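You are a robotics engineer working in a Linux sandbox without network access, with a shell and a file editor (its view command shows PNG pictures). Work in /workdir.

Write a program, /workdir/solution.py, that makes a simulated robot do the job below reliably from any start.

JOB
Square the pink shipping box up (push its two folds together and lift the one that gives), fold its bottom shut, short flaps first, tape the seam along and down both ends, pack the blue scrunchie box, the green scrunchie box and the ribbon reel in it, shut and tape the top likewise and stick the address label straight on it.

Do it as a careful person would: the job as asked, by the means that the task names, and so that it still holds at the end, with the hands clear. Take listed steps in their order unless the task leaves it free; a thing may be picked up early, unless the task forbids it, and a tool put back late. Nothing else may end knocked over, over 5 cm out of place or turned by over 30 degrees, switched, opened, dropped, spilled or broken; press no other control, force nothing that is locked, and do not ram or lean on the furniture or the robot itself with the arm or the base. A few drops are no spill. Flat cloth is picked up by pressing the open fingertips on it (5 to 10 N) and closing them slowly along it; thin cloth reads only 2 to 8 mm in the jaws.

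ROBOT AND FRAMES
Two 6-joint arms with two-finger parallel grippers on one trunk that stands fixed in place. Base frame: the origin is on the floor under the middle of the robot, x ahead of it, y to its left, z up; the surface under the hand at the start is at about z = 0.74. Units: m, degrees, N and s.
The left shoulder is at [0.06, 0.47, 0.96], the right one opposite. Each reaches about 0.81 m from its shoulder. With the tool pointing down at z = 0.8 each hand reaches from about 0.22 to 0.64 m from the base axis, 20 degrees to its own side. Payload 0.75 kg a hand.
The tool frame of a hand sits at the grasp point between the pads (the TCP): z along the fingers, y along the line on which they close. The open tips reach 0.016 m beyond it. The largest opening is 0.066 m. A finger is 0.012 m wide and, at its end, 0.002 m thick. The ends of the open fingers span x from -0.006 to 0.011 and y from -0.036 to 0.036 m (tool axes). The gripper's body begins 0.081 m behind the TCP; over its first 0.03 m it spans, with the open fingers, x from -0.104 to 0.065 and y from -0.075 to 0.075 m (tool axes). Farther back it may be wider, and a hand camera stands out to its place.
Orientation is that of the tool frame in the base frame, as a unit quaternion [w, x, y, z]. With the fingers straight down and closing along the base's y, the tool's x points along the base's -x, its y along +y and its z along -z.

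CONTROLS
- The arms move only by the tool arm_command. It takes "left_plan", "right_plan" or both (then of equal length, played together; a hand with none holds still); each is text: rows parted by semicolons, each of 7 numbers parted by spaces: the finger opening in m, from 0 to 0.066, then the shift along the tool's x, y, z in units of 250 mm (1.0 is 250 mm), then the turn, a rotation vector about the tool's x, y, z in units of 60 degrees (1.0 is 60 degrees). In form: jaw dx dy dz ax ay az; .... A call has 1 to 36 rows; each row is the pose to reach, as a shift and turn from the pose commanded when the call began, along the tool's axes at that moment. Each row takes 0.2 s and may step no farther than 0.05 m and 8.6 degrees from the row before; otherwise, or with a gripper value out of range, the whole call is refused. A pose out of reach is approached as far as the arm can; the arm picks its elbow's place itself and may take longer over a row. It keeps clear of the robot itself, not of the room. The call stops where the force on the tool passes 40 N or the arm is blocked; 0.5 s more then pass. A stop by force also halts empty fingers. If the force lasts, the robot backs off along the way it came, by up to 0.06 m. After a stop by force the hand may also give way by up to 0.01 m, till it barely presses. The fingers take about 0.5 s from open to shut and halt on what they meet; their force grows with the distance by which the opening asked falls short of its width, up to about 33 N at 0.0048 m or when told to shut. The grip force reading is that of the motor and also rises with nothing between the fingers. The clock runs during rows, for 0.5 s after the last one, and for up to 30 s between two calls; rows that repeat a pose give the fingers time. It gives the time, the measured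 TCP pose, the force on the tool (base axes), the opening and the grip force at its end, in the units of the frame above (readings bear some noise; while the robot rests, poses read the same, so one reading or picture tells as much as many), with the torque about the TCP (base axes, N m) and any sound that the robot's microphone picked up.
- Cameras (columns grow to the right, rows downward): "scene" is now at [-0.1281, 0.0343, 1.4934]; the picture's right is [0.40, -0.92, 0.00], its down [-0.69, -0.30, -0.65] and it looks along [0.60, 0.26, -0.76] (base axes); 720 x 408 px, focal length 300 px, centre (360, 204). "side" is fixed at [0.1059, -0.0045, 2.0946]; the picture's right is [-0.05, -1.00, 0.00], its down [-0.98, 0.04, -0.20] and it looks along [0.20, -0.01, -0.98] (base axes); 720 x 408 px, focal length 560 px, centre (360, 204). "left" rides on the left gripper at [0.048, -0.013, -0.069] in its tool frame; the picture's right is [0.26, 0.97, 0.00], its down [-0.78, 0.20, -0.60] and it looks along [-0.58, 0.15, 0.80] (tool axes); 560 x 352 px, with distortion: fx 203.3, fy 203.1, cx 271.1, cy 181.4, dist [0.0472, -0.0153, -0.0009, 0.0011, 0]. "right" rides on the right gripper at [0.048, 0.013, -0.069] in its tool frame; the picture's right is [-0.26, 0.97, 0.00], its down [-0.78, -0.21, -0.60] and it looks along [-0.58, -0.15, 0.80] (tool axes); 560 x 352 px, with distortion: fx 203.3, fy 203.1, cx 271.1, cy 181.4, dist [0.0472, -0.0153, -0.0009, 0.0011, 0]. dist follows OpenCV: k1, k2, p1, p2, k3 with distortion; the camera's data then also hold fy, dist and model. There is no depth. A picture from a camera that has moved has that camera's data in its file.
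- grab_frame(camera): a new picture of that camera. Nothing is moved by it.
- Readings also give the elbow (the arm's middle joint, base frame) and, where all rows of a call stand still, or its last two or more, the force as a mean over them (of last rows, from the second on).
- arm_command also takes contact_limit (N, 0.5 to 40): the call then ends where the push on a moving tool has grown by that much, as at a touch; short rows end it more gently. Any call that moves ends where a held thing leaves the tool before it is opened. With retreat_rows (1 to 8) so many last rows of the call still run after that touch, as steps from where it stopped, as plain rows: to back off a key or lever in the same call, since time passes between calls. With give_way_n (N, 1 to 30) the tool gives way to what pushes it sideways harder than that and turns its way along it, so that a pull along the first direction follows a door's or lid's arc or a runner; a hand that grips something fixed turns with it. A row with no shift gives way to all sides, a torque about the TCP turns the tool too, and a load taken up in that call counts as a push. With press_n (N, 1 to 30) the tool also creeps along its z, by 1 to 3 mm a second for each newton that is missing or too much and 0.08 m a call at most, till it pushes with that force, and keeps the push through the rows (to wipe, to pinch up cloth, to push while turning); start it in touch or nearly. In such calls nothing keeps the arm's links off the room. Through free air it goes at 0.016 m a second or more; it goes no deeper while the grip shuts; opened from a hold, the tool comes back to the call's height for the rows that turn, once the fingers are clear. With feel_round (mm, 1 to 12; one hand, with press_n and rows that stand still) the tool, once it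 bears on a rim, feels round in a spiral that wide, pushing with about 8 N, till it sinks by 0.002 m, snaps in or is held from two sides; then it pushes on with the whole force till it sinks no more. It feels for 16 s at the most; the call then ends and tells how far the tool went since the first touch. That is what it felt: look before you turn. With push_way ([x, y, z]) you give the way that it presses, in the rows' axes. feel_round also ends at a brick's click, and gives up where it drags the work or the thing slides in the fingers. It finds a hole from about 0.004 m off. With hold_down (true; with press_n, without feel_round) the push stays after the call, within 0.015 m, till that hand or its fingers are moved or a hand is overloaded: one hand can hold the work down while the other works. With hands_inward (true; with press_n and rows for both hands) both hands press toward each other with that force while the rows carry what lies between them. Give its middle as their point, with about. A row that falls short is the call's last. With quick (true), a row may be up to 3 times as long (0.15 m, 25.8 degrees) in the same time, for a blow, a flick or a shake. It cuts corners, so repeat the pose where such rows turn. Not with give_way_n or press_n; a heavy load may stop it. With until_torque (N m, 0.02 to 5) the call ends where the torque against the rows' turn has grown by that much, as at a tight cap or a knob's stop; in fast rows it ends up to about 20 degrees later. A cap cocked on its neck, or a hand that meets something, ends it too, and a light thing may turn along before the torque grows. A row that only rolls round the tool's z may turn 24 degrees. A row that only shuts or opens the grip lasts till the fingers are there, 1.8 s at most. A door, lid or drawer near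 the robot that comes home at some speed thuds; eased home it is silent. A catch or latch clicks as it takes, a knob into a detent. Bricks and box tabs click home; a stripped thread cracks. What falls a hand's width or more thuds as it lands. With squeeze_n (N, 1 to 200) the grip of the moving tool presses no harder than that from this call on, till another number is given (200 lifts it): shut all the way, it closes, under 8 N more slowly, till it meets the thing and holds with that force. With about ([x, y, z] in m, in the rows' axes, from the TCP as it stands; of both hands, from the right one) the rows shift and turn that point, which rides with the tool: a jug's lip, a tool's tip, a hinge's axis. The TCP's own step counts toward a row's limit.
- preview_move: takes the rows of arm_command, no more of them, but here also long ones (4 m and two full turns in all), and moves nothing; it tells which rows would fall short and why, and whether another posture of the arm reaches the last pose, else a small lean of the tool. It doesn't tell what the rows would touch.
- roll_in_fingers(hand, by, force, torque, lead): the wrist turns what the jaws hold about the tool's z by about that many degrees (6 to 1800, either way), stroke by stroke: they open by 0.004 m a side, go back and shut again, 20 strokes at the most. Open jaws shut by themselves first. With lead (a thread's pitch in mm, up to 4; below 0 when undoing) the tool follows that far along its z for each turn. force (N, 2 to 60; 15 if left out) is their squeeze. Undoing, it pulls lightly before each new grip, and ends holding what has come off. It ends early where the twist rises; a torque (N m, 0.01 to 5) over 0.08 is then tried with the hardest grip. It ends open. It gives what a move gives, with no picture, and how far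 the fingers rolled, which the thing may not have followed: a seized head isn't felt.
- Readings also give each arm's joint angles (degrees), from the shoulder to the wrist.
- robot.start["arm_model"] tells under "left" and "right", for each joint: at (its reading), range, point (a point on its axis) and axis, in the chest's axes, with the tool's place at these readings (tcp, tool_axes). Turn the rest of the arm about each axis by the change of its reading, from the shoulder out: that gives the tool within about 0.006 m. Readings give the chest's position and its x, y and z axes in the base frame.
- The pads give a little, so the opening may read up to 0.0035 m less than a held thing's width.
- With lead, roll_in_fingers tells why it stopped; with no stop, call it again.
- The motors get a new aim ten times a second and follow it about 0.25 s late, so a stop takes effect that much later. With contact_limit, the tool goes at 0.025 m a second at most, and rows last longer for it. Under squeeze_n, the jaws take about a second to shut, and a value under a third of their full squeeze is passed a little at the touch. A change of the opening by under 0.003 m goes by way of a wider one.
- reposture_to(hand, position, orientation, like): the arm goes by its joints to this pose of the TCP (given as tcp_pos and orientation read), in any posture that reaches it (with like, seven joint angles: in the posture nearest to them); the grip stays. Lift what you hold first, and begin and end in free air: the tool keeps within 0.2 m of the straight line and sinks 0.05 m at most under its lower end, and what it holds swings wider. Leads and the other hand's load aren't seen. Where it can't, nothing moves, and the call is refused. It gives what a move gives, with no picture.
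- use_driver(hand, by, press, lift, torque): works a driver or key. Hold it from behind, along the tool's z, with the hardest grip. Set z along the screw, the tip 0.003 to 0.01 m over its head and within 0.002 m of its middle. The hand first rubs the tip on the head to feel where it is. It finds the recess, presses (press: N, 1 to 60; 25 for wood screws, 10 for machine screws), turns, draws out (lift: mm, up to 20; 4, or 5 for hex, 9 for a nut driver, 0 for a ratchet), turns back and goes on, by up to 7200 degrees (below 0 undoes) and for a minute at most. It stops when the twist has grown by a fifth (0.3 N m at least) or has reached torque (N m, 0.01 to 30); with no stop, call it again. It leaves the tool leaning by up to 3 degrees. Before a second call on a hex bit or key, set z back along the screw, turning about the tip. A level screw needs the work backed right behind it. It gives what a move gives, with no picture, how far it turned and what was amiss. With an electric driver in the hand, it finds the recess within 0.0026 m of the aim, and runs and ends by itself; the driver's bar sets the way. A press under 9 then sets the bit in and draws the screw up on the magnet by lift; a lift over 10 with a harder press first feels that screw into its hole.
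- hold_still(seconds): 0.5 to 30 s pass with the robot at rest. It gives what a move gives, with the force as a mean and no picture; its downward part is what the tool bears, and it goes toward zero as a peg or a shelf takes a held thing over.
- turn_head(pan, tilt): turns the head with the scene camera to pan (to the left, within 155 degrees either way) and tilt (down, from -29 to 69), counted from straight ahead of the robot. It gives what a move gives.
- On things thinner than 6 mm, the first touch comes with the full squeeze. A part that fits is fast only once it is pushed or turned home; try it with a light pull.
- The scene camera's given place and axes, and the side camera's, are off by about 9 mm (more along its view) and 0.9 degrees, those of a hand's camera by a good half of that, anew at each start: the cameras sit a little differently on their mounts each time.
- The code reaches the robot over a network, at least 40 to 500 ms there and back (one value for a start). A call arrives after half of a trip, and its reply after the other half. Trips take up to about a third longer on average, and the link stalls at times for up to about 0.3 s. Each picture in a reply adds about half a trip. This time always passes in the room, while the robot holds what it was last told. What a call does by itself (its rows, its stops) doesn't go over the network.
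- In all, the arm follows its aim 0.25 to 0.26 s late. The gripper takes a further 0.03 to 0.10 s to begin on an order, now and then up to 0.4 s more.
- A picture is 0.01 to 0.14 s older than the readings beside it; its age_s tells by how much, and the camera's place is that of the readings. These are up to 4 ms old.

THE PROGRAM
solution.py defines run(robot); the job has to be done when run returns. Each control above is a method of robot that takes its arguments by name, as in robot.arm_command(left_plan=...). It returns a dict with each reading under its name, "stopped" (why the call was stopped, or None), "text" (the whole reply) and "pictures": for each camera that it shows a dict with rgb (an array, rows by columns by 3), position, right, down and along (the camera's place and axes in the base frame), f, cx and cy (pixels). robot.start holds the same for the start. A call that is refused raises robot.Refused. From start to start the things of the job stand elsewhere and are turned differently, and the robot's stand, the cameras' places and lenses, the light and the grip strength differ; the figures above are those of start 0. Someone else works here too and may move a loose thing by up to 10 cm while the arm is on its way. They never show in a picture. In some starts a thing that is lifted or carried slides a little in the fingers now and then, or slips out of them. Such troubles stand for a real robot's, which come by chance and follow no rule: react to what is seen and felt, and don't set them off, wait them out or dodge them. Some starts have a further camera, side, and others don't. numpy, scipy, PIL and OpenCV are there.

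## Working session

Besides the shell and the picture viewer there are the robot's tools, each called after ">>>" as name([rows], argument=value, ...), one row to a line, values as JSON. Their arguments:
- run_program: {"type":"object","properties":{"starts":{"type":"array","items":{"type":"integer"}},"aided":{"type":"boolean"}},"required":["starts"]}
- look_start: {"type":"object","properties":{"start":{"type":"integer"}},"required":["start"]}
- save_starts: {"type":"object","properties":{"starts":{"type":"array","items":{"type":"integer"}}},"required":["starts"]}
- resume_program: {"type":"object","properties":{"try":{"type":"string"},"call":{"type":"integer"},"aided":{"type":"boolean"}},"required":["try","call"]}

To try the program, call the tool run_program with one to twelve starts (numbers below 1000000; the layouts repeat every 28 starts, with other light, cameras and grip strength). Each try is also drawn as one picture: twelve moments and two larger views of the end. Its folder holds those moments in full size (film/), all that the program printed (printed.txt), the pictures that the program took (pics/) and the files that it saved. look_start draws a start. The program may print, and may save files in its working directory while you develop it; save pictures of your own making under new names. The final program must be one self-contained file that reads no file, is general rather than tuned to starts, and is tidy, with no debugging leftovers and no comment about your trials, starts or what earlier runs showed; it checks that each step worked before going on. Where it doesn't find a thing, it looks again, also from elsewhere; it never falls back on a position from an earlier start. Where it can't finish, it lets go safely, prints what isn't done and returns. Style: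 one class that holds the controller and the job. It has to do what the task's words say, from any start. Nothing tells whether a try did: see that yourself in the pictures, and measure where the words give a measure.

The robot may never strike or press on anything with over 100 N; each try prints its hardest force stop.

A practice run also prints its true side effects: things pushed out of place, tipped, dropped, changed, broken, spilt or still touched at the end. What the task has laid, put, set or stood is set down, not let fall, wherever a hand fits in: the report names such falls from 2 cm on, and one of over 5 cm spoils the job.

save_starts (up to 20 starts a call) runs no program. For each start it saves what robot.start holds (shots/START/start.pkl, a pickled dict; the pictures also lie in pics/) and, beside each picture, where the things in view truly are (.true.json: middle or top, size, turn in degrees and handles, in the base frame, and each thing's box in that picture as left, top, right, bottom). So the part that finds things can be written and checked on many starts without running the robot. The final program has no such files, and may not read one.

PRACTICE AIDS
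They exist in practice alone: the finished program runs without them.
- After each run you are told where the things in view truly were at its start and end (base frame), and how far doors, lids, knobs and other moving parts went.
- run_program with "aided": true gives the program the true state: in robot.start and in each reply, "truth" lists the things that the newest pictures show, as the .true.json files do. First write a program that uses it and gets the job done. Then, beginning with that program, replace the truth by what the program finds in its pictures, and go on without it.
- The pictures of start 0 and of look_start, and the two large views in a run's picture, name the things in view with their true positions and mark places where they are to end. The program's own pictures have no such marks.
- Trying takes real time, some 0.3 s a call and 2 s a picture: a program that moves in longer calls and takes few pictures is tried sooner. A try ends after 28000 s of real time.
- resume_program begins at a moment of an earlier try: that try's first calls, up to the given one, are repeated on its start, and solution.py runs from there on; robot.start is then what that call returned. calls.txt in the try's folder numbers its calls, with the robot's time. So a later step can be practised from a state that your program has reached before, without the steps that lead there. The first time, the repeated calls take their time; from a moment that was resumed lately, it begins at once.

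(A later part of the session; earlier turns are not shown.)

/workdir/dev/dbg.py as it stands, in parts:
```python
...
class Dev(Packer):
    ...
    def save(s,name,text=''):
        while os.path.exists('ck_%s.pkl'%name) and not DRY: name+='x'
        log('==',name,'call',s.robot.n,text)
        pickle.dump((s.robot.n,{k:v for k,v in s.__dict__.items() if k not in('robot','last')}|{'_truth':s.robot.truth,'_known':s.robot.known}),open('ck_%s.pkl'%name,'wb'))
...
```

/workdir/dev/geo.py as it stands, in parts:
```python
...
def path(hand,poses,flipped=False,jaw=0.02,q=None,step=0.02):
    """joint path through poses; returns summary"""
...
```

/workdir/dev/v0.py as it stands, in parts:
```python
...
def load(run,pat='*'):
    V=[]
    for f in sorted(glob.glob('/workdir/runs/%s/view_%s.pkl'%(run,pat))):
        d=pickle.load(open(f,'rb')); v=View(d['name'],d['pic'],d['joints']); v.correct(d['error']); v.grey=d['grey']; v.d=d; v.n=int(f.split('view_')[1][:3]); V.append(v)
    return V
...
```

```bash
cd /workdir/runs; cat ../tmp/all.txt | cut -c1-160; grep -a "FAILED\|CRASH\|REFUSED" 089*/log.txt | cut -c1-220; grep -a "tape seam" 089*/log.txt | cut -c5-120; grep -a "items" 089_start250/log.txt; sed -n '/== s12/,$p' 089_start223/log.txt | cut -c1-200;  sed -n '/== s12/,$p' 089_start211/log.txt | cut -c1-200
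```

```text
-- 1: dry ok, t 614|
-- 2: dry ok, t 635|
-- 3: dry ok, t 553|
-- 4: dry ok, t 571|
-- 5: dry ok, t 576|
-- 6: dry ok, t 618|
-- 7: dry ok, t 597|
-- 8: dry ok, t 620|
-- 9: dry ok, t 586|
-- 10: dry ok, t 584|
-- 11: dry ok, t 610|
-- 12: dry ok, t 638|
-- 13: dry ok, t 580|
-- 14: dry ok, t 597|
-- 15: dry ok, t 634|
-- 16: dry ok, t 642|
-- 17: dry ok, t 620|
-- 18: dry ok, t 623|
-- 19: dry ok, t 627|
-- 20: dry ok, t 587|
-- 22: dry ok, t 547|
-- 23: dry ok, t 561|
-- 24: dry ok, t 591|
-- 25: dry ok, t 595|
-- 26: dry ok, t 597|
-- 27: dry ok, t 599|
089_start198/log.txt:FAILED #60 t128 an arm does not get where it is sent travel:878 < bring:882 < set_down:1173
089_start211/log.txt:FAILED #333 t861 the label does not come off its feeder take_label:1902 < stick_label:1916
089_start211/log.txt:FAILED #368 t925 the label does not come off its feeder take_label:1902 < stick_label:1916
089_start212/log.txt:FAILED #46 t108 the fingers missed the blue box take_item:1163 < remove:1181 < remove:2069
089_start223/log.txt:FAILED #328 t798 the label does not come off its feeder take_label:1902 < stick_label:1916
089_start223/log.txt:FAILED #373 t895 the label is not seen to sit straight on the box stick_label:1962
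089_start223/log.txt:CRASH Spoilt('the label is not seen to sit straight on the box') stick_label:1962 < logged:2100 < persist:1970 < persist:2105 < do:2109 < main:2143 < run:2139
089_start235/log.txt:FAILED #81 t192 the flat box's fold does not give open_flat:1336
start198/log.txt:   tape seam 1111111111111111111 left end 11111 right end 11111
start198/log.txt:   tape seam 1111111111111111111 left end 11111 right end 11111
start208/log.txt:   tape seam 1111111111111111111 left end 11111 right end 11111
start208/log.txt:   tape seam 1111111111111111111 left end 11111 right end 11111
start211/log.txt:   tape seam 1111111111111111111 left end 11111 right end 11111
start211/log.txt:   tape seam 1111111111111111111 left end 11111 right end 11111
start212/log.txt:   tape seam 1111111111111111111 left end 11111 right end 11111
start212/log.txt:   tape seam 1111111111111111111 left end 11111 right end 11111
start221/log.txt:   tape seam 1111111111111111111 left end 11111 right end 11111
start221/log.txt:   tape seam 1111111111111111111 left end 11111 right end 11111
start223/log.txt:   tape seam 1111111111111111111 left end 11111 right end 11111
start223/log.txt:   tape seam 1111111111111111111 left end 11111 right end 11111
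start235/log.txt:   tape seam 1111111111111111111 left end 11111 right end 11111
start235/log.txt:   tape seam 1111111111111111111 left end 11111 right end 11111
start241/log.txt:   tape seam 1111111111111111111 left end 11111 right end 11111
start241/log.txt:   tape seam 1111111111111111111 left end 11111 right end 11111
start245/log.txt:   tape seam 1111111111111111111 left end 11111 right end 11111
start245/log.txt:   tape seam 1111111111111111111 left end 11111 right end 11111
start246/log.txt:   tape seam 1111111111111111111 left end 11111 right end 11111
start246/log.txt:   tape seam 1111111111111111111 left end 11111 right end 11111
start247/log.txt:   tape seam 1111111111111111111 left end 11111 right end 11111
start247/log.txt:   tape seam 1111111111111111111 left end 11111 right end 11111
start250/log.txt:   tape seam 1111111111111111111 left end 11111 right end 11111
start250/log.txt:   tape seam 1111111111111111111 left end 11111 right end 11111
   items scr [41 14 764] 3/0
   items scr [43 14 764] 3/0 scr [-32 16 764] 0/0
   items scr [43 14 764] 3/0 scr [-32 16 764] 0/0 rib [2 32 795] -2/0
== s12 call 296 taping its top t748
   ERR label [2 -6] 0.2
hold (1, 25, 0) 0.01
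   #303 shut e [-0 -1 3] w0.2 ([0.58, 0.032, 0.82], 0.0, 0, [0.815, 0.824]) ([0.633, 0.032], -90.0) -61.0
   #304 rolled 12 e [0 -1 4] w0.7 ([0.58, 0.032, 0.822], 0.0, 0, [0.815, 0.829]) ([0.633, 0.032], -90.0) -61.0
   #305 back e [-0 -1 3] w0.4 ([0.58, 0.032, 0.82], 0.0, 0, [0.815, 0.824]) ([0.633, 0.032], -90.0) -61.0
   #306 lifted 0.1 e [-0 -1 -4] w0.2 ([0.58, 0.032, 0.82], 0.0, 0, [0.815, 0.824]) ([0.633, 0.032], -90.0) -61.0
   #308 rolled -12 e [0 -1 3] w1.8 ([0.58, 0.032, 0.82], 0.0, 0, [0.815, 0.826]) ([0.633, 0.032], -90.0) -61.0
   #309 back e [0 -2 3] w0.2 ([0.58, 0.032, 0.82], 0.0, 0, [0.815, 0.824]) ([0.633, 0.032], -90.0) -61.0
   #310 lifted 0.1 e [-0 -1 -4] w0.2 ([0.58, 0.032, 0.82], 0.0, 0, [0.815, 0.824]) ([0.633, 0.032], -90.0) -61.0
   #312 rolled 20 e [0 -2 4] w1.6 ([0.58, 0.031, 0.824], 0.0, 0, [0.815, 0.832]) ([0.633, 0.032], -90.0) -61.0
   #313 back e [0 -1 3] w0.4 ([0.58, 0.032, 0.82], 0.0, 0, [0.815, 0.824]) ([0.633, 0.032], -90.0) -61.0
   #314 lifted 0.2 e [-0 -1 -4] w0.2 ([0.58, 0.032, 0.82], 0.0, 0, [0.815, 0.824]) ([0.633, 0.032], -90.0) -61.0
   #316 rolled -20 e [0 -1 3] w3.1 ([0.58, 0.032, 0.821], 0.0, 0, [0.815, 0.827]) ([0.633, 0.032], -90.0) -61.0
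   #317 back e [1 -2 3] w0.4 ([0.58, 0.032, 0.82], 0.0, 0, [0.815, 0.824]) ([0.633, 0.032], -90.0) -61.0
   #318 lifted -0.2 e [-0 -1 -4] w0.2 ([0.58, 0.032, 0.82], 0.0, 0, [0.815, 0.824]) ([0.633, 0.032], -90.0) -61.0
   #320 rolled 30 e [1 -1 4] w2.8 ([0.58, 0.031, 0.825], 0.0, 0, [0.815, 0.834]) ([0.633, 0.032], -90.0) -61.0
   #321 back e [0 -0 3] w0.4 ([0.58, 0.032, 0.82], 0.0, 0, [0.815, 0.824]) ([0.633, 0.032], -90.0) -61.0
   #322 lifted 0.4 e [-0 0 -4] w0.2 ([0.579, 0.033, 0.82], 0.0, 0, [0.815, 0.824]) ([0.632, 0.032], -90.0) -61.0
   #324 rolled -30 e [0 -1 3] w4.9 ([0.579, 0.033, 0.822], 0.0, 0, [0.815, 0.829]) ([0.632, 0.032], -90.0) -61.0
   #325 back e [0 -1 3] w0.2 ([0.579, 0.033, 0.82], 0.0, 0, [0.815, 0.824]) ([0.632, 0.032], -90.0) -61.0
   #326 lifted 0.0 e [0 -1 -4] w0.2 ([0.579, 0.033, 0.82], 0.0, 0, [0.815, 0.824]) ([0.632, 0.032], -90.0) -61.0
FAILED #328 t798 the label does not come off its feeder take_label:1902 < stick_label:1916
   ERR label [2 -5] 0.1
hold (1, 25, 0) 0.01
   #338 shut e [0 -1 3] w0.2 ([0.579, 0.033, 0.82], 0.0, 0, [0.815, 0.824]) ([0.632, 0.032], -90.0) -61.0
   #339 rolled 12 e [1 -2 4] w0.7 ([0.579, 0.032, 0.822], 0.0, 0, [0.815, 0.829]) ([0.632, 0.032], -90.0) -61.0
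   #340 back e [0 -2 3] w0.4 ([0.579, 0.032, 0.82], 0.0, 0, [0.815, 0.824]) ([0.632, 0.032], -90.0) -61.0
   #341 lifted 0.1 e [0 -1 -4] w0.2 ([0.579, 0.032, 0.82], 0.0, 0, [0.815, 0.824]) ([0.632, 0.032], -90.0) -61.0
   #343 rolled -12 e [0 -2 3] w1.8 ([0.579, 0.032, 0.82], 0.0, 0, [0.815, 0.826]) ([0.632, 0.032], -90.0) -61.0
   #344 back e [0 -2 4] w0.2 ([0.579, 0.032, 0.82], 0.0, 0, [0.815, 0.824]) ([0.632, 0.032], -90.0) -61.0
   #345 lifted -0.1 e [0 -1 -4] w0.2 ([0.579, 0.032, 0.82], 0.0, 0, [0.815, 0.824]) ([0.632, 0.032], -90.0) -61.0
   #347 rolled 20 e [1 -2 5] w1.4 ([0.579, 0.032, 0.824], 0.0, 0, [0.815, 0.832]) ([0.632, 0.032], -90.0) -61.0
   #348 back e [0 -1 3] w0.4 ([0.579, 0.032, 0.82], 0.0, 0, [0.815, 0.824]) ([0.632, 0.032], -90.0) -61.0
   #349 lifted 0.0 e [0 -1 -4] w0.2 ([0.579, 0.033, 0.82], 0.0, 0, [0.815, 0.824]) ([0.632, 0.032], -90.0) -61.0
   #351 rolled -20 e [1 -1 3] w3.0 ([0.579, 0.033, 0.821], 0.0, 0, [0.815, 0.827]) ([0.632, 0.032], -90.0) -61.0
   #352 back e [1 -1 3] w0.2 ([0.579, 0.033, 0.82], 0.0, 0, [0.815, 0.824]) ([0.632, 0.032], -90.0) -61.0
   #353 lifted -0.1 e [-1 -0 -4] w0.4 ([0.578, 0.033, 0.82], -1.0, 0, [0.815, 0.824]) ([0.631, 0.032], -91.0) -61.0
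   #355 rolled 30 e [1 -0 6] w0.7 ([0.574, 0.027, 0.826], -6.0, 37, [0.798, 0.854]) ([0.631, 0.032], -91.0) -61.0
   #356 back e [1 -1 2] w0.2 ([0.566, 0.031, 0.826], 1.0, 62, [0.797, 0.854]) ([0.631, 0.032], -91.0) -61.0
   #357 lifted 3.4 e [-0 0 -1] w0.2 ([0.565, 0.033, 0.83], 1.0, 62, [0.801, 0.858]) ([0.631, 0.032], -91.0) -61.0
== l call 358 
   #359 box [0.359 -0.205] [-60.9 91.3] ag [86] BOX [0.428 -0.163 0.790] yaw -61.0 tilt 90 Fb=90 Lb=89.7 Bt=90.1 Ft=90.3 Lt=90 Rt=90 Lw=89.7
   #363 seen [0.330 -0.223 0.865] [-74.2 43.1] 0.12 e [-1 -0 -3] w0.2 ([0.325, -0.213, 0.876], -59.0, 43, [0.852, 0.9]) None -61.0
   #364 laid e [-2 2 1] w0.2 ([0.323, -0.211, 0.858], -59.0, 43, [0.84, 0.876]) None -61.0
   #365 pressed e [-1 2 -3] w0.2 ([0.323, -0.207, 0.857], -58.0, 40, [0.84, 0.874]) None -61.0
   #367 let go e [-0 -1 -4] w8.6 ([0.289, -0.148, 0.919], -61.0, 49, [0.895, 0.943]) None -61.0
   #369 smoothed e [-1 1 -1] w8.6 ([0.274, 0.371, 1.048], -88.0, 90, [1.015, 1.081]) None -61.0
   #372 seen [0.319 -0.225 0.842] [-79.6 0.0] 0.06 e [-2 1 -2] w8.6 ([0.272, 0.371, 1.047], -88.0, 90, [1.012, 1.082]) None -61.0
FAILED #373 t895 the label is not seen to sit straight on the box stick_label:1962
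CRASH Spoilt('the label is not seen to sit straight on the box') stick_label:1962 < logged:2100 < persist:1970 < persist:2105 < do:2109 < main:2143 < run:2139
== s12 call 301 taping its top t805
   ERR label [3 2] -0.0
hold (1, 15, 0) 0.01
   #308 shut e [1 -1 3] w0.3 ([0.53, 0.12, 0.818], 12.0, 0, [0.815, 0.821]) ([0.582, 0.13], -78.0) -65.0
   #309 rolled 12 e [1 -1 4] w1.0 ([0.53, 0.12, 0.821], 12.0, 0, [0.815, 0.826]) ([0.582, 0.13], -78.0) -65.0
   #310 back e [1 -1 3] w0.3 ([0.53, 0.12, 0.818], 12.0, 0, [0.815, 0.821]) ([0.582, 0.13], -78.0) -65.0
   #311 lifted 1.1 e [-1 2 -3] w0.3 ([0.528, 0.123, 0.819], 12.0, 1, [0.815, 0.822]) ([0.582, 0.13], -78.0) -65.0
   #313 rolled -12 e [1 -0 3] w1.3 ([0.53, 0.121, 0.818], 12.0, 2, [0.814, 0.821]) ([0.582, 0.13], -78.0) -65.0
   #314 back e [1 -0 3] w0.3 ([0.53, 0.121, 0.818], 12.0, 0, [0.815, 0.821]) ([0.582, 0.13], -78.0) -65.0
   #315 lifted 0.3 e [0 0 -4] w0.3 ([0.53, 0.121, 0.818], 12.0, 0, [0.815, 0.821]) ([0.581, 0.131], -79.0) -65.0
   #317 rolled 20 e [1 0 4] w2.1 ([0.53, 0.121, 0.822], 11.0, 0, [0.815, 0.829]) ([0.581, 0.131], -79.0) -65.0
   #318 back e [0 0 3] w0.3 ([0.53, 0.121, 0.818], 11.0, 0, [0.815, 0.821]) ([0.581, 0.131], -79.0) -65.0
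   #319 lifted 0.2 e [0 1 -4] w0.3 ([0.53, 0.121, 0.818], 11.0, 0, [0.815, 0.821]) ([0.581, 0.131], -79.0) -65.0
   #321 rolled -20 e [1 0 3] w2.6 ([0.529, 0.121, 0.818], 11.0, 0, [0.815, 0.822]) ([0.581, 0.131], -79.0) -65.0
   #322 back e [1 0 3] w0.3 ([0.53, 0.121, 0.818], 11.0, 0, [0.815, 0.821]) ([0.581, 0.131], -79.0) -65.0
   #323 lifted 0.2 e [0 0 -4] w0.3 ([0.53, 0.121, 0.818], 11.0, 0, [0.815, 0.821]) ([0.581, 0.131], -79.0) -65.0
   #325 rolled 30 e [1 0 4] w3.4 ([0.531, 0.121, 0.823], 11.0, 0, [0.815, 0.832]) ([0.581, 0.131], -79.0) -65.0
   #326 back e [1 1 3] w0.3 ([0.53, 0.121, 0.818], 11.0, 0, [0.815, 0.821]) ([0.581, 0.131], -79.0) -65.0
   #327 lifted 0.5 e [0 1 -3] w0.3 ([0.53, 0.121, 0.818], 11.0, 0, [0.815, 0.821]) ([0.581, 0.131], -79.0) -65.0
   #329 rolled -30 e [0 1 3] w4.2 ([0.529, 0.121, 0.819], 11.0, 0, [0.815, 0.824]) ([0.581, 0.131], -79.0) -65.0
   #330 back e [1 1 3] w0.3 ([0.53, 0.121, 0.818], 11.0, 0, [0.815, 0.821]) ([0.581, 0.131], -79.0) -65.0
   #331 lifted 0.2 e [0 1 -4] w0.3 ([0.53, 0.121, 0.818], 11.0, 0, [0.815, 0.821]) ([0.581, 0.131], -79.0) -65.0
FAILED #333 t861 the label does not come off its feeder take_label:1902 < stick_label:1916
   ERR label [3 2] 1.1
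hold (1, 15, 0) 0.01
   #343 shut e [0 -0 3] w0.3 ([0.53, 0.121, 0.818], 11.0, 0, [0.815, 0.821]) ([0.581, 0.131], -79.0) -65.0
   #344 rolled 12 e [1 -1 4] w0.8 ([0.53, 0.121, 0.82], 11.0, 0, [0.815, 0.826]) ([0.581, 0.131], -79.0) -65.0
   #345 back e [0 -1 3] w0.3 ([0.53, 0.121, 0.818], 11.0, 0, [0.815, 0.821]) ([0.581, 0.131], -79.0) -65.0
   #346 lifted 0.4 e [0 -0 -3] w0.3 ([0.53, 0.121, 0.818], 11.0, 0, [0.815, 0.821]) ([0.581, 0.131], -79.0) -65.0
   #348 rolled -12 e [0 -1 3] w1.3 ([0.53, 0.121, 0.818], 11.0, 0, [0.815, 0.821]) ([0.581, 0.131], -79.0) -65.0
   #349 back e [1 -1 3] w0.3 ([0.53, 0.121, 0.818], 11.0, 0, [0.815, 0.821]) ([0.581, 0.131], -79.0) -65.0
   #350 lifted 0.1 e [0 -0 -3] w0.3 ([0.53, 0.121, 0.818], 11.0, 0, [0.815, 0.821]) ([0.581, 0.131], -79.0) -65.0
   #352 rolled 20 e [1 -1 4] w1.8 ([0.53, 0.121, 0.822], 11.0, 0, [0.815, 0.828]) ([0.581, 0.131], -79.0) -65.0
   #353 back e [0 -0 3] w0.3 ([0.53, 0.121, 0.818], 11.0, 0, [0.815, 0.821]) ([0.581, 0.131], -79.0) -65.0
   #354 lifted 0.2 e [0 -0 -3] w0.3 ([0.53, 0.121, 0.818], 11.0, 0, [0.815, 0.821]) ([0.581, 0.131], -79.0) -65.0
   #356 rolled -20 e [0 -1 3] w2.3 ([0.53, 0.121, 0.818], 11.0, 0, [0.815, 0.822]) ([0.581, 0.131], -79.0) -65.0
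   #357 back e [1 -0 3] w0.3 ([0.53, 0.121, 0.818], 11.0, 0, [0.815, 0.821]) ([0.581, 0.131], -79.0) -65.0
   #358 lifted 0.2 e [0 -0 -3] w0.3 ([0.53, 0.121, 0.818], 11.0, 0, [0.815, 0.821]) ([0.581, 0.131], -79.0) -65.0
   #360 rolled 30 e [1 -0 5] w3.1 ([0.53, 0.12, 0.823], 11.0, 0, [0.815, 0.831]) ([0.581, 0.131], -79.0) -65.0
   #361 back e [1 0 3] w0.3 ([0.53, 0.121, 0.818], 11.0, 0, [0.815, 0.821]) ([0.581, 0.131], -79.0) -65.0
   #362 lifted -0.1 e [-0 0 -4] w0.3 ([0.53, 0.121, 0.818], 11.0, 0, [0.815, 0.821]) ([0.581, 0.13], -79.0) -65.0
   #364 rolled -30 e [0 0 3] w3.9 ([0.53, 0.121, 0.819], 11.0, 0, [0.815, 0.824]) ([0.581, 0.13], -79.0) -65.0
   #365 back e [0 -0 3] w0.3 ([0.53, 0.121, 0.818], 11.0, 0, [0.815, 0.821]) ([0.581, 0.13], -79.0) -65.0
   #366 lifted 0.2 e [0 -0 -3] w0.3 ([0.53, 0.121, 0.818], 11.0, 0, [0.815, 0.821]) ([0.581, 0.13], -79.0) -65.0
FAILED #368 t925 the label does not come off its feeder take_label:1902 < stick_label:1916
   ERR label [3 2] 1.0
hold (1, 15, 0) 0.01
   #378 shut e [2 -0 3] w0.3 ([0.53, 0.121, 0.818], 11.0, 0, [0.815, 0.821]) ([0.581, 0.13], -79.0) -65.0
   #379 rolled 12 e [2 -0 4] w0.8 ([0.53, 0.121, 0.82], 11.0, 0, [0.815, 0.826]) ([0.581, 0.13], -79.0) -65.0
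   #380 back e [2 -0 3] w0.3 ([0.53, 0.121, 0.818], 12.0, 0, [0.815, 0.821]) ([0.581, 0.13], -79.0) -65.0
   #381 lifted 0.3 e [1 -0 -4] w0.3 ([0.53, 0.121, 0.818], 11.0, 0, [0.815, 0.821]) ([0.581, 0.13], -79.0) -65.0
   #383 rolled -12 e [1 -0 3] w1.3 ([0.53, 0.121, 0.818], 11.0, 0, [0.815, 0.821]) ([0.581, 0.13], -79.0) -65.0
   #384 back e [1 -0 3] w0.3 ([0.53, 0.121, 0.818], 12.0, 0, [0.815, 0.821]) ([0.581, 0.13], -79.0) -65.0
   #385 lifted 0.1 e [1 -0 -4] w0.3 ([0.53, 0.121, 0.818], 11.0, 0, [0.815, 0.821]) ([0.581, 0.13], -79.0) -65.0
   #387 rolled 20 e [2 0 4] w1.8 ([0.53, 0.12, 0.822], 11.0, 0, [0.815, 0.829]) ([0.581, 0.13], -79.0) -65.0
   #388 back e [2 -0 2] w0.3 ([0.522, 0.12, 0.823], 12.0, 52, [0.799, 0.847]) ([0.581, 0.13], -79.0) -65.0
   #389 lifted 6.5 e [1 0 2] w0.3 ([0.522, 0.121, 0.83], 12.0, 53, [0.805, 0.854]) ([0.581, 0.13], -79.0) -65.0
== l call 390 
   #391 box [0.354 -0.209] [-63.5 90.6] ag [77] BOX [0.422 -0.175 0.790] yaw -65.0 tilt 90 Fb=90 Lb=89.7 Bt=90.1 Ft=90.3 Lt=90 Rt=90 Lw=88.2
   #395 seen [0.320 -0.223 0.866] [-63.8 20.0] 0.59 e [-1 0 -2] w0.3 ([0.319, -0.226, 0.87], -64.0, 22, [0.858, 0.882]) None -65.0
   #396 laid e [1 0 1] w0.3 ([0.324, -0.227, 0.848], -63.0, 21, [0.84, 0.857]) None -65.0
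   #397 pressed e [1 0 -1] w0.3 ([0.325, -0.228, 0.847], -63.0, 0, [0.84, 0.855]) None -65.0
   #399 let go e [2 -1 3] w8.6 ([0.324, -0.224, 0.84], -63.0, 0, [0.84, 0.841]) None -65.0
   #401 smoothed e [0 1 2] w8.6 ([0.324, -0.224, 0.84], -63.0, 0, [0.84, 0.84]) None -65.0
   #404 seen [0.325 -0.222 0.839] [-63.0 0.0] 1.00 e [-0 1 2] w8.6 ([0.324, -0.224, 0.84], -63.0, 0, [0.84, 0.84]) None -65.0
== s13 call 405 labelling it t1019
```

```bash
cd /workdir/dev; cat p8_pack.py
```

```text
    # ------------------------------------------------------------------ packing and labelling

    def in_box(self, name):
        """Looks into the box; true if the item is there."""
        c, e, n = self.frame()
        self.bring(left=(c - 0.02 * e - 0.02 * n + 0.13 * UP, tool(0.3 * e - UP, x=-n)))
        spots = [c + along * e + across * n - 0.05 * UP for along, across in product(np.arange(-0.1, 0.1, 0.004), np.arange(-0.07, 0.07, 0.004))]
        area = self.look("left").share(THINGS[name][4][0][0], np.array(spots)).sum() * 0.004**2
        self.note("area %.1f" % (1e4 * area))
        return area > 0.0005

    def lower_into_box(self, name):
        """Sets the held item in its place: the scrunchie boxes side by side, the reel on them between the short flaps."""
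        along, across, floor, tilt = {"blue box": (0.04, 0.011, 0.748, 15), "green box": (-0.028, 0.011, 0.748, -7), "reel": (0, 0.025, 0.782, 4)}[name]

        def poses():
            c, e, n = self.frame()
            (p, R), (_, steep) = (self.item_grip(name, c + along * e + across * n, self.box[2] - 90, PACKING, angle) for angle in (tilt, tilt + 15))
            p = p + (floor - TABLE + 0.0007 * abs(tilt)) * UP
            return (vec(*p[:2], 0.97), steep), (vec(*p[:2], 0.9), R), (p + 0.02 * UP, R), (p, R)

        self.bring(left=poses()[0])
        self.see_standing()
        high, inside, low, down = poses()
        self.carry("left", name, 0.02, [high, inside], speed=0.06)
        self.learn("left")
        self.carry("left", name, 0.02, [low, down], speed=0.04)
        self.note("down")
        self.grip("left", 0.061)
        self.carried["left"] = None
        self.go(left=[inside, high], speed=0.08)

    def pack(self, name, attempt):
        if attempt:
            self.see_standing()
            if self.in_box(name):
                return
        self.park("left")
        self.survey(name)
        if not self.packing_grips(name, self.things[name], 0.0):
            plan = self.plan_removal(name, 0)
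            if plan:
                self.remove(name, *plan)
        was = self.things[name]
        grips = self.packing_grips(name, was, -0.005)
        if not grips:
            raise Failed(f"the {name} lies where it cannot be taken for packing")
        self.take_item("left", name, grips[0][1])
        try:
            self.lower_into_box(name)
        finally:
            if self.carried["left"] and self.width("left") > 0.02:
                self.set_down("left", name, was, grips[0][1])
        if not self.in_box(name):
            raise Failed(f"the {name} is not in the box")
        self.items_note()

    def label_grip(self, middle, yaw, hold, back=0.0, roll=0.0):
        """Pose of the left hand on the near edge of a label that lies there. hold gives the side on which
        it is pinched, how steeply the fingers point down, and how far they are swung round."""
        side, pitch, swing = hold
        ahead, aside = heading(yaw), side * heading(yaw + 90)
        R = tool(cos(pitch) * ahead - sin(pitch) * UP, x=aside) @ rz(roll) @ ry(swing)
        return middle - (PINCH[0] + back) * ahead + PINCH[1] * aside - R @ TIP, R

    def take_label(self, attempt):
        """Pinches the label's free edge and rocks it loose from its feeder; gives the hold (see label_grip)."""
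        self.survey("label")
        seen = self.things["label"]
        self.jaw["left"] = 0.02
        ways = heading(seen[2]), heading(bearing(seen[:2] - SHOULDER["left"][:2]))
        self.inspect("left", "label", [(vec(*seen[:2], 0.9) - back * way, tool(0.2 * way - UP, x=-way)) for back in (0.085, 0.12) for way in ways])
        self.err("label")
        middle, yaw = vec(*self.things["label"][:2], 0.8155), self.things["label"][2]

        def room(hold):
            way = [self.label_grip(middle, yaw, hold, back, roll) for back, roll in ((0.035, 0), (0, 0), (0, 20), (0, -20))]
            return min(self.fits("left", way, ignore=["label"], stretch=0.59), 0.01)

        hold = max(((side, pitch, swing) for swing in (0, 15, -15, 30, -30) for pitch in (15, 25) for side in (1, -1)), key=room)
        log('hold',hold,room(hold))
        self.bring(left=self.label_grip(middle + 0.03 * UP, yaw, hold, 0.05))
        self.go(left=[self.label_grip(middle, yaw, hold, 0.035)], speed=0.08)
        self.learn("left")
        self.go(left=[self.label_grip(middle, yaw, hold)], speed=0.05)
        self.grip("left", 0)
        self.label_note("shut")
        for roll in (12, -12, 20, -20, 30, -30):
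            self.go(left=[self.label_grip(middle, yaw, hold, roll=roll)], speed=0.04, turn=15)
            self.label_note("rolled %d" % roll)
            self.go(left=[self.label_grip(middle, yaw, hold)], speed=0.04, turn=15)
            self.label_note("back")
            level = self.tip("left")[2]
            self.go(left=[self.label_grip(middle + 0.007 * UP, yaw, hold)], speed=0.04)
            self.label_note("lifted %.1f" % (1e3 * (self.tip("left")[2] - level)))
            if self.tip("left")[2] > level + 0.003:
                p, R = self.aim("left")
                self.carried["left"] = 0.0, TIP, (brick(*middle[:2], yaw, 0.06, 0.076, 0, middle[2]) - p) @ R
                self.go(left=[self.label_grip(middle + 0.03 * UP, yaw, hold), self.label_grip(middle + 0.07 * UP, yaw, hold, 0.05)], speed=0.06)
                return hold
            self.go(left=[self.label_grip(middle, yaw, hold)], speed=0.04)
        self.go(left=[(None, None, 0.02)] * 3 + [self.label_grip(middle, yaw, hold, 0.04)], speed=0.05)
        raise Failed("the label does not come off its feeder")

    def see_label(self, middle, near, far):
        """Measures with the right hand's camera a label that is about here and along the box (see bent_label).
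        Gives its middle, its yaw and the rise of its far part, or None."""
        view = self.look("right")
        fits = [fit([(view, white, lambda x: bent_label(x[:3], x[3], near, x[4]))], (*middle, self.box[2] + turn, rise),
                    (0.006, 0.006, 0.002, 8, 1 + np.ptp(far) / 3), (20, 12, 6, 3, 2)) for turn, rise in product((0, -15, 15), far)]
        x, _, agree = max(fits, key=lambda result: result[2][0])
        self.label_note("seen %s %s %.2f" % (f3(x[:3]), f1(x[3:]), agree[0]))
        return (x[:3], *x[3:]) if agree[0] > 0.3 else None

    def stick_label(self, attempt):
        """Lays the label square on the near flap and presses it down."""
        side, _, swing = self.take_label(attempt)
        hold = side, 45, swing
        self.save("l")
        self.see_standing()
        c, e, n = self.frame()
        middle, yaw = c - 0.033 * n + CARD * UP, self.box[2]
        lookout = middle + 0.085 * e + 0.1 * UP, tool(-0.15 * e - UP, x=e), OPEN
        self.jaw["right"] = OPEN
        self.bring(left=self.label_grip(middle + 0.07 * UP, yaw, hold))
        self.go(left=[self.label_grip(middle + 0.03 * UP, yaw, hold)], speed=0.08)
        self.learn("left")
        self.bring(right=lookout)
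        held = middle + 0.027 * UP + self.short("left")
        seen = self.see_label(held, 45, (-25, 0, 25))
        if not seen and self.width("left") < 0.00015:
            raise Failed("the label is not in the fingers")
        seen = seen or (held, yaw, 0)
        turn = yaw - seen[1]
        aim = middle - rz(turn) @ (seen[0] - held) * (1, 1, 0)
        drawn = 0.04 * (1 - cos(min(seen[2], 0))) * e
        self.go(left=[self.label_grip(aim + over * UP + part * drawn, yaw + turn, hold) for over, part in ((0.022, 1), (0.012, 0.4), (0.003, 0))], speed=0.03)
        self.label_note("laid")
        slant = tool(-0.7 * e - UP, x=e)

        def tip(along, over, jaw=None, push=0):
            return middle + along * e + (0.002 + over) * UP - slant @ TIP, slant, jaw, -push * UP

        def press(along, jaw):
            return [tip(along, 0.008, jaw), tip(along, 0), tip(along, 0, push=10), tip(along, 0, push=10), tip(along, 0), tip(along, 0.008)]

        self.go(right=[tip(0.035, 0.04, 0.048), *press(0.02, 0.048), *press(0.004, 0.048)[:4]], speed=0.06)
        self.label_note("pressed")
        self.grip("left", 0.008)
        p, R = self.aim("left")
        back = self.label_grip(aim, yaw + turn, (side, 45, 0))[1][:, 2]
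        self.go(left=[(p + 0.002 * UP - 0.03 * back,), (p + 0.02 * UP - 0.1 * back,)], speed=0.03)
        self.carried["left"] = None
        self.label_note("let go")
        self.park("left")
        self.go(right=[tip(0.004, 0), tip(0.004, 0.005), tip(-0.02, 0.005), *press(-0.02, 0.048)[1:]], speed=0.06)
        self.label_note("smoothed")
        self.go(right=[tip(-0.02, 0.012, 0.0)] + [(None,)] * 3 + [row for along in (-0.02, 0, 0.02) for row in press(along, 0.0)], speed=0.06)
        self.go(right=[lookout])
        seen = self.see_label(middle, 0, (0,))
        self.park("right")
        if not seen or abs(seen[1] - self.box[2]) > 8:
            raise Spoilt("the label is not seen to sit straight on the box")
```

```bash
cd /workdir; grep -n "PINCH" dev/p1_see.py; sed -n '/^def label/,/^def /p;/^def bent_label/,/^def /p' dev/p1_see.py; for d in runs/08[0-9]_*; do grep -aq "lifted" $d/log.txt 2>/dev/null && echo "$d $(grep -a '^hold\|ERR label' $d/log.txt | head -2 | tr '\n' ' ' | tr -s ' ') n=$(grep -ac lifted $d/log.txt) $(grep -a ' shut e' $d/log.txt | head -1 | sed 's/.*shut//' | cut -c1-75) | $(grep -a -B2 'lifted' $d/log.txt | tail -3 | head -1| sed 's/.*rolled//' | cut -c1-80)"; done
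```

```text
359:PINCH = (0.014, 0.0127)  # how far before and beside its middle the fingertips hold the label
def label(place):
    return [brick(*place[:3], 0.06, 0.076, 0.0003, 0.8157)]


def bent_label(middle, yaw, near, far):
def bent_label(middle, yaw, near, far):
    """A label that is creased a third of its length from the near edge; both parts rise by the angles given."""
    ahead, aside = heading(yaw), 0.076 * heading(yaw + 90)
    return [block(middle - 0.01 * ahead - aside / 2, aside, length * (cos(angle) * way + sin(angle) * UP), 0.0003 * UP)
            for length, way, angle in ((0.02, -ahead, near), (0.04, ahead, far))]


def gun_handle(place):
runs/083_start1  n=1  | == c call 73 
runs/083_start10  ERR label [-2 -2] 0.0 hold (1, 15, 0) 0.01  n=2  e [1 -1 1] w0.4 ([0.58, 0.132, 0.818], 0.0, 0, [0.815, 0.821]) ([0.633, 0. |  12 e [1 -1 2] w1.1 ([0.58, 0.132, 0.821], 0.0, 0, [0.815, 0.827]) ([0.633, 0.13
runs/083_start13  n=1  | == c call 63 
runs/083_start14  ERR label [-11 2] -0.5 hold (1, 15, 0) 0.01  n=3  e [1 -2 1] w0.3 ([0.564, 0.144, 0.818], 28.0, 0, [0.815, 0.821]) ([0.61, 0 |  -12 e [1 -1 -3] w0.3 ([0.553, 0.145, 0.828], 31.0, 61, [0.8, 0.856]) ([0.61, 0.
runs/083_start16  n=1  | == c call 88 
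runs/083_start3  ERR label [-3 -1] -0.2 hold (1, 15, 0) 0.01  n=2  e [1 -1 1] w0.3 ([0.596, 0.204, 0.818], 13.0, 0, [0.815, 0.821]) ([0.647,  |  12 e [1 -1 2] w1.0 ([0.596, 0.204, 0.821], 13.0, 0, [0.815, 0.826]) ([0.647, 0.
runs/083_start4  n=1  | == c call 63 
runs/083_start5  n=1  | == c call 62 
runs/083_start6  n=1  | == c call 80 
runs/083_start7  n=1  | == c call 77 
runs/083_start8  n=1  | == c call 54 
runs/085_start1  ERR label [1 -0] 1.4 hold (1, 15, 0) 0.01  n=4  e [1 -0 3] w0.4 ([0.516, 0.077, 0.818], 3.0, 0, [0.815, 0.821]) ([0.569, 0 |  20 e [3 -0 4] w1.5 ([0.518, 0.076, 0.823], 4.0, 0, [0.815, 0.831]) ([0.569, 0.0
runs/085_start198  n=1  | == c call 88 
runs/085_start205  ERR label [-4 -4] -0.4 hold (1, 25, 0) 0.01  n=4  e [1 0 4] w0.3 ([0.577, 0.107, 0.82], 28.0, 0, [0.815, 0.824]) ([0.623, 0. |  20 e [1 -2 -1] w0.3 ([0.57, 0.099, 0.815], 18.0, 58, [0.779, 0.85]) ([0.624, 0.
runs/085_start208  n=1  | == c call 67 
runs/085_start212  n=1  | == c call 96 
runs/085_start214  ERR label [-4 5] 0.3 hold (1, 25, 0) 0.01  n=2  e [1 -2 2] w0.3 ([0.466, 0.149, 0.82], 3.0, 0, [0.815, 0.824]) ([0.519, 0. |  12 e [2 -2 3] w0.9 ([0.467, 0.149, 0.822], 3.0, 0, [0.815, 0.829]) ([0.519, 0.1
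runs/085_start215  ERR label [-0 0] 1.0 hold (1, 25, 0) 0.01  n=8  e [-0 0 3] w0.2 ([0.402, 0.175, 0.82], 19.0, 0, [0.815, 0.824]) ([0.451, 0 |  12 e [0 2 3] w0.5 ([0.402, 0.175, 0.822], 19.0, 0, [0.815, 0.829]) ([0.451, 0.1
runs/085_start216  n=2  | == cx call 79 
runs/085_start221  n=1  | == c call 63 
runs/085_start223  n=1  | == c call 55 
runs/085_start7  ERR label [-1 -2] -1.3 hold (1, 15, 15) 0.01  n=2  e [1 -0 2] w0.3 ([0.537, 0.215, 0.818], -25.0, 0, [0.815, 0.821]) ([0.585, |  12 e [1 -0 2] w1.5 ([0.537, 0.215, 0.82], -25.0, 0, [0.815, 0.825]) ([0.585, 0.
runs/089_start198  ERR label [-8 3] 1.0 hold (1, 15, 0) 0.01  n=6  e [0 -1 -1] w0.3 ([0.508, 0.072, 0.818], -25.0, 0, [0.815, 0.821]) ([0.556 |  30 e [3 1 0] w0.3 ([0.499, 0.07, 0.819], -32.0, 66, [0.779, 0.86]) ([0.555, 0.0
runs/089_start208  ERR label [-6 1] 0.2 hold (1, 15, 0) 0.01  n=3  e [-0 -1 1] w0.2 ([0.53, 0.082, 0.818], 0.0, 0, [0.815, 0.821]) ([0.583, 0 |  -12 e [1 -2 -0] w0.2 ([0.523, 0.084, 0.829], 3.0, 57, [0.802, 0.856]) ([0.583, 
runs/089_start211  ERR label [3 2] -0.0 hold (1, 15, 0) 0.01  n=16  e [1 -1 3] w0.3 ([0.53, 0.12, 0.818], 12.0, 0, [0.815, 0.821]) ([0.582, 0. |  20 e [2 0 4] w1.8 ([0.53, 0.12, 0.822], 11.0, 0, [0.815, 0.829]) ([0.581, 0.13]
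runs/089_start212  ERR label [-5 4] 0.1 hold (1, 25, -15) 0.01  n=2  e [1 -1 1] w0.3 ([0.546, 0.022, 0.82], 19.0, 0, [0.815, 0.824]) ([0.596, 0 |  12 e [1 -0 2] w1.0 ([0.547, 0.022, 0.823], 19.0, 0, [0.815, 0.831]) ([0.596, 0.
runs/089_start221  ERR label [5 -2] -0.3 hold (1, 25, 0) 0.01  n=2  e [1 0 2] w0.2 ([0.544, 0.122, 0.82], 33.0, 0, [0.815, 0.824]) ([0.588, 0. |  12 e [1 0 2] w1.1 ([0.545, 0.121, 0.822], 33.0, 0, [0.815, 0.83]) ([0.588, 0.15
runs/089_start223  ERR label [2 -6] 0.2 hold (1, 25, 0) 0.01  n=12  e [-0 -1 3] w0.2 ([0.58, 0.032, 0.82], 0.0, 0, [0.815, 0.824]) ([0.633, 0. |  30 e [1 -0 6] w0.7 ([0.574, 0.027, 0.826], -6.0, 37, [0.798, 0.854]) ([0.631, 0
runs/089_start235  ERR label [11 -11] -0.8 hold (1, 15, 0) 0.01  n=3  e [3 -1 1] w0.2 ([0.555, 0.15, 0.818], -8.0, 0, [0.815, 0.821]) ([0.608, 0 |  12 e [3 -1 1] w0.8 ([0.555, 0.149, 0.821], -8.0, 0, [0.815, 0.827]) ([0.608, 0.
runs/089_start241  ERR label [-3 1] -0.6 hold (1, 15, 0) 0.01  n=2  e [1 0 1] w0.2 ([0.555, 0.082, 0.818], 8.0, 0, [0.815, 0.821]) ([0.607, 0. |  12 e [1 -0 2] w0.8 ([0.555, 0.082, 0.821], 8.0, 0, [0.815, 0.826]) ([0.607, 0.0
runs/089_start245  ERR label [2 -6] -0.3 hold (1, 15, 0) 0.01  n=2  e [1 -2 2] w0.2 ([0.54, 0.195, 0.818], -5.0, 0, [0.815, 0.821]) ([0.593, 0 |  12 e [1 -2 2] w2.2 ([0.54, 0.195, 0.818], -5.0, 0, [0.815, 0.821]) ([0.593, 0.1
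runs/089_start246  ERR label [1 3] -0.6 hold (1, 15, 0) 0.01  n=2  e [2 0 -1] w0.3 ([0.523, 0.226, 0.819], -6.0, 16, [0.81, 0.828]) ([0.576,  |  12 e [3 -1 2] w0.3 ([0.522, 0.223, 0.822], -9.0, 26, [0.804, 0.84]) ([0.576, 0.
runs/089_start247  ERR label [-6 3] -0.4 hold (1, 15, 0) 0.01  n=2  e [-0 -1 2] w0.4 ([0.535, 0.054, 0.818], 1.0, 0, [0.815, 0.821]) ([0.588,  |  12 e [0 -1 2] w0.7 ([0.535, 0.054, 0.821], 1.0, 0, [0.815, 0.826]) ([0.588, 0.0
runs/089_start250  ERR label [-5 -1] 0.1 hold (1, 15, 0) 0.01  n=2  e [1 -1 2] w0.2 ([0.586, 0.193, 0.818], 7.0, 0, [0.815, 0.821]) ([0.638, 0 |  12 e [2 -1 2] w1.1 ([0.586, 0.193, 0.821], 7.0, 0, [0.815, 0.827]) ([0.638, 0.1
```

```bash
cd /workdir; for d in runs/08[359]_*; do grep -aq "^hold" $d/log.txt 2>/dev/null && { echo "${d:5} $(grep -a '^hold' $d/log.txt | head -1)"; grep -a ' shut e\| rolled \| back e\| lifted .* e ' $d/log.txt | tail -3 | sed -E 's/ +#[0-9]+ //; s/\(\[([0-9.]+), ([0-9.-]+), ([0-9.]+)\], ([0-9.-]+), ([0-9]+), .*/z\3 y\4 t\5/' | tr '\n' '|'; grep -a " seen " $d/log.txt | head -1 | cut -c34-60; } ; done; ls start0 start0/pics; grep -rl "label" start0/pics/*.json | head
```

```text
083_start10 hold (1, 15, 0) 0.01
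rolled 12 e [1 -1 2] w1.1 z0.821 y0.0 t0|back e [1 -1 1] w0.4 z0.822 y0.0 t49|lifted 4.9 e [0 3 -1] w0.4 z0.827 y0.0 t49|on the seam and the left en
083_start14 hold (1, 15, 0) 0.01
rolled -12 e [1 -1 -3] w0.3 z0.828 y31.0 t61|back e [2 -2 -1] w0.3 z0.818 y28.0 t21|lifted 3.5 e [-0 0 -4] w0.3 z0.818 y28.0 t8| [-65.4 -22.0] 0.82 e [-2 1
083_start3 hold (1, 15, 0) 0.01
rolled 12 e [1 -1 2] w1.0 z0.821 y13.0 t0|back e [1 -1 2] w0.3 z0.818 y13.0 t0|lifted 7.0 e [0 2 2] w0.3 z0.824 y13.0 t3| [-65.0 -24.3] 0.84 e [0 0 
085_start1 hold (1, 15, 0) 0.01
rolled 20 e [3 -0 4] w1.5 z0.823 y4.0 t0|back e [2 -0 2] w0.4 z0.823 y4.0 t53|lifted 3.6 e [1 0 -1] w0.4 z0.827 y4.0 t54| [-68.7 21.5] 0.57 e [-2 0 
085_start205 hold (1, 25, 0) 0.01
rolled 20 e [1 -2 -1] w0.3 z0.815 y18.0 t58|back e [1 -1 -2] w0.3 z0.817 y27.0 t53|lifted 9.9 e [1 -0 1] w0.3 z0.822 y27.0 t20| [-65.1 -4.5] 0.64 e [-1 -1
085_start214 hold (1, 25, 0) 0.01
rolled 12 e [2 -2 3] w0.9 z0.822 y3.0 t0|back e [2 -2 2] w0.3 z0.82 y3.0 t0|lifted 3.5 e [1 1 -1] w0.3 z0.822 y3.0 t15| [-68.1 -5.6] 0.59 e [-1 -1
085_start215 hold (1, 25, 0) 0.01
rolled 12 e [0 2 3] w0.5 z0.822 y19.0 t0|back e [0 2 3] w0.4 z0.82 y19.0 t0|lifted 4.8 e [0 2 1] w0.2 z0.823 y19.0 t10| [-66.6 -9.0] 0.77 e [2 2 -
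085_start7 hold (1, 15, 15) 0.01
rolled 12 e [1 -0 2] w1.5 z0.82 y-25.0 t0|back e [1 -2 2] w0.3 z0.821 y-25.0 t31|lifted 4.9 e [0 -0 0] w0.3 z0.826 y-25.0 t30| [-64.1 -6.9] 0.76 e [-1 2 
089_start198 hold (1, 15, 0) 0.01
rolled 30 e [3 1 0] w0.3 z0.819 y-32.0 t66|back e [2 1 0] w0.3 z0.823 y-24.0 t44|lifted 5.4 e [2 1 -1] w0.3 z0.828 y-24.0 t42| [-63.0 6.1] 0.71 e [2 -1 -
089_start208 hold (1, 15, 0) 0.01
rolled -12 e [1 -2 -0] w0.2 z0.829 y3.0 t57|back e [1 -1 0] w0.2 z0.82 y0.0 t36|lifted 3.8 e [0 1 -3] w0.2 z0.823 y0.0 t34| [-62.2 0.1] 0.73 e [-0 -0 
089_start211 hold (1, 15, 0) 0.01
rolled 20 e [2 0 4] w1.8 z0.822 y11.0 t0|back e [2 -0 2] w0.3 z0.823 y12.0 t52|lifted 6.5 e [1 0 2] w0.3 z0.83 y12.0 t53| [-63.8 20.0] 0.59 e [-1 0 
089_start212 hold (1, 25, -15) 0.01
rolled 12 e [1 -0 2] w1.0 z0.823 y19.0 t0|back e [-0 3 -3] w0.3 z0.82 y19.0 t57|lifted 7.8 e [0 2 -2] w0.3 z0.828 y19.0 t57| [-64.6 37.0] 0.50 e [2 2 -
089_start221 hold (1, 25, 0) 0.01
rolled 12 e [1 0 2] w1.1 z0.822 y33.0 t0|back e [1 0 2] w0.2 z0.82 y33.0 t0|lifted 3.7 e [0 1 -1] w0.2 z0.823 y33.0 t4| [-65.8 -14.5] 0.78 e [-1 -
089_start223 hold (1, 25, 0) 0.01
rolled 30 e [1 -0 6] w0.7 z0.826 y-6.0 t37|back e [1 -1 2] w0.2 z0.826 y1.0 t62|lifted 3.4 e [-0 0 -1] w0.2 z0.83 y1.0 t62| [-74.2 43.1] 0.12 e [-1 -0
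089_start235 hold (1, 15, 0) 0.01
rolled 12 e [3 -1 1] w0.8 z0.821 y-8.0 t0|back e [3 -1 2] w0.2 z0.825 y-8.0 t53|lifted 6.4 e [0 1 1] w0.2 z0.832 y-8.0 t54| [-65.6 25.3] 0.54 e [-1 2 
089_start241 hold (1, 15, 0) 0.01
rolled 12 e [1 -0 2] w0.8 z0.821 y8.0 t0|back e [1 0 1] w0.2 z0.818 y8.0 t0|lifted 4.8 e [0 1 -1] w0.2 z0.822 y8.0 t4| [-62.5 -17.6] 0.70 e [-1 0
089_start245 hold (1, 15, 0) 0.01
rolled 12 e [1 -2 2] w2.2 z0.818 y-5.0 t0|back e [1 -2 1] w0.2 z0.818 y-4.0 t22|lifted 5.2 e [0 -1 -1] w0.2 z0.82 y-4.0 t7| [-64.3 -37.8] 0.91 e [-1 -
089_start246 hold (1, 15, 0) 0.01
rolled 12 e [3 -1 2] w0.3 z0.822 y-9.0 t26|back e [2 0 -2] w0.3 z0.818 y-6.0 t16|lifted 6.6 e [-0 2 -2] w0.3 z0.824 y-6.0 t16| [-61.4 -14.0] 0.63 e [-3 -
089_start247 hold (1, 15, 0) 0.01
rolled 12 e [0 -1 2] w0.7 z0.821 y1.0 t0|back e [1 -2 3] w0.4 z0.824 y1.0 t49|lifted 4.7 e [-0 1 1] w0.4 z0.829 y1.0 t49| [-66.6 14.4] 0.66 e [-1 1 
089_start250 hold (1, 15, 0) 0.01
rolled 12 e [2 -1 2] w1.1 z0.821 y7.0 t0|back e [2 -2 1] w0.2 z0.822 y7.0 t46|lifted 3.5 e [-0 -0 -2] w0.2 z0.826 y7.0 t46| [-62.6 -41.4] 0.89 e [-1 0
start0:
pics

start0/pics:
000_left.json
000_left.png
000_right.json
000_right.png
000_scene.json
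000_scene.png
000_side.json
000_side.png
```

```bash
cd /workdir/dev; cat v0.py | head -40; python3 - <<'EOF'
import sys; sys.path.insert(0,'/workdir/dev')
from v0 import *
import glob
from PIL import Image
ims=[]
for run in ('089_start223','089_start212','089_start211'):
    f=sorted(glob.glob('/workdir/runs/%s/view_*_right.pkl'%run))[-2]
    ims.append(Image.fromarray(pickle.load(open(f,'rb'))['pic']['rgb']))
    f=sorted(glob.glob('/workdir/runs/%s/view_*_right.pkl'%run))[-1]
    ims.append(Image.fromarray(pickle.load(open(f,'rb'))['pic']['rgb']))
W=Image.new('RGB',(1120,352*3))
for i,im in enumerate(ims): W.paste(im,(560*(i%2),352*(i//2)))
W.save('/workdir/tmp/a.png')
EOF
```

```text
import sys,pickle,glob,json,time; sys.path.insert(0,'/workdir')
exec(open('/workdir/dev/p0_head.py').read()); exec(open('/workdir/dev/p1_see.py').read())
np.set_printoptions(precision=2,suppress=True,linewidth=170)
def draw(v,solids,seen=None,k=2,box=None):
    im=cv2.resize(np.clip(v.rgb[...,::-1],0,255).astype(np.uint8),None,fx=k,fy=k,interpolation=cv2.INTER_CUBIC)
    P=lambda p:(int(round((p[0]+.5)*k-.5)),int(round((p[1]+.5)*k-.5)))
    if solids:
        for p in v.outline(solids)[1]: cv2.circle(im,P(p),1,(255,255,0),-1)
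    if seen is not None:
        for p in seen[1]: cv2.circle(im,P(p),1,(0,0,255),-1)
    if box: im=im[int(box[1]*k):int(box[3]*k),int(box[0]*k):int(box[2]*k)]
    return im
def tile(ims,cols,out='/workdir/tmp/a.png'):
    h=max(i.shape[0] for i in ims);w=max(i.shape[1] for i in ims); rows=(len(ims)+cols-1)//cols
    M=np.zeros((rows*h,cols*w,3),np.uint8)
    for n,i in enumerate(ims): M[n//cols*h:n//cols*h+i.shape[0],n%cols*w:n%cols*w+i.shape[1]]=i
    cv2.imwrite(out,M)
def load(run,pat='*'):
    V=[]
    for f in sorted(glob.glob('/workdir/runs/%s/view_%s.pkl'%(run,pat))):
        d=pickle.load(open(f,'rb')); v=View(d['name'],d['pic'],d['joints']); v.correct(d['error']); v.grey=d['grey']; v.d=d; v.n=int(f.split('view_')[1][:3]); V.append(v)
    return V
def named(tr,n): return [t for t in tr if t['name']==n]
```

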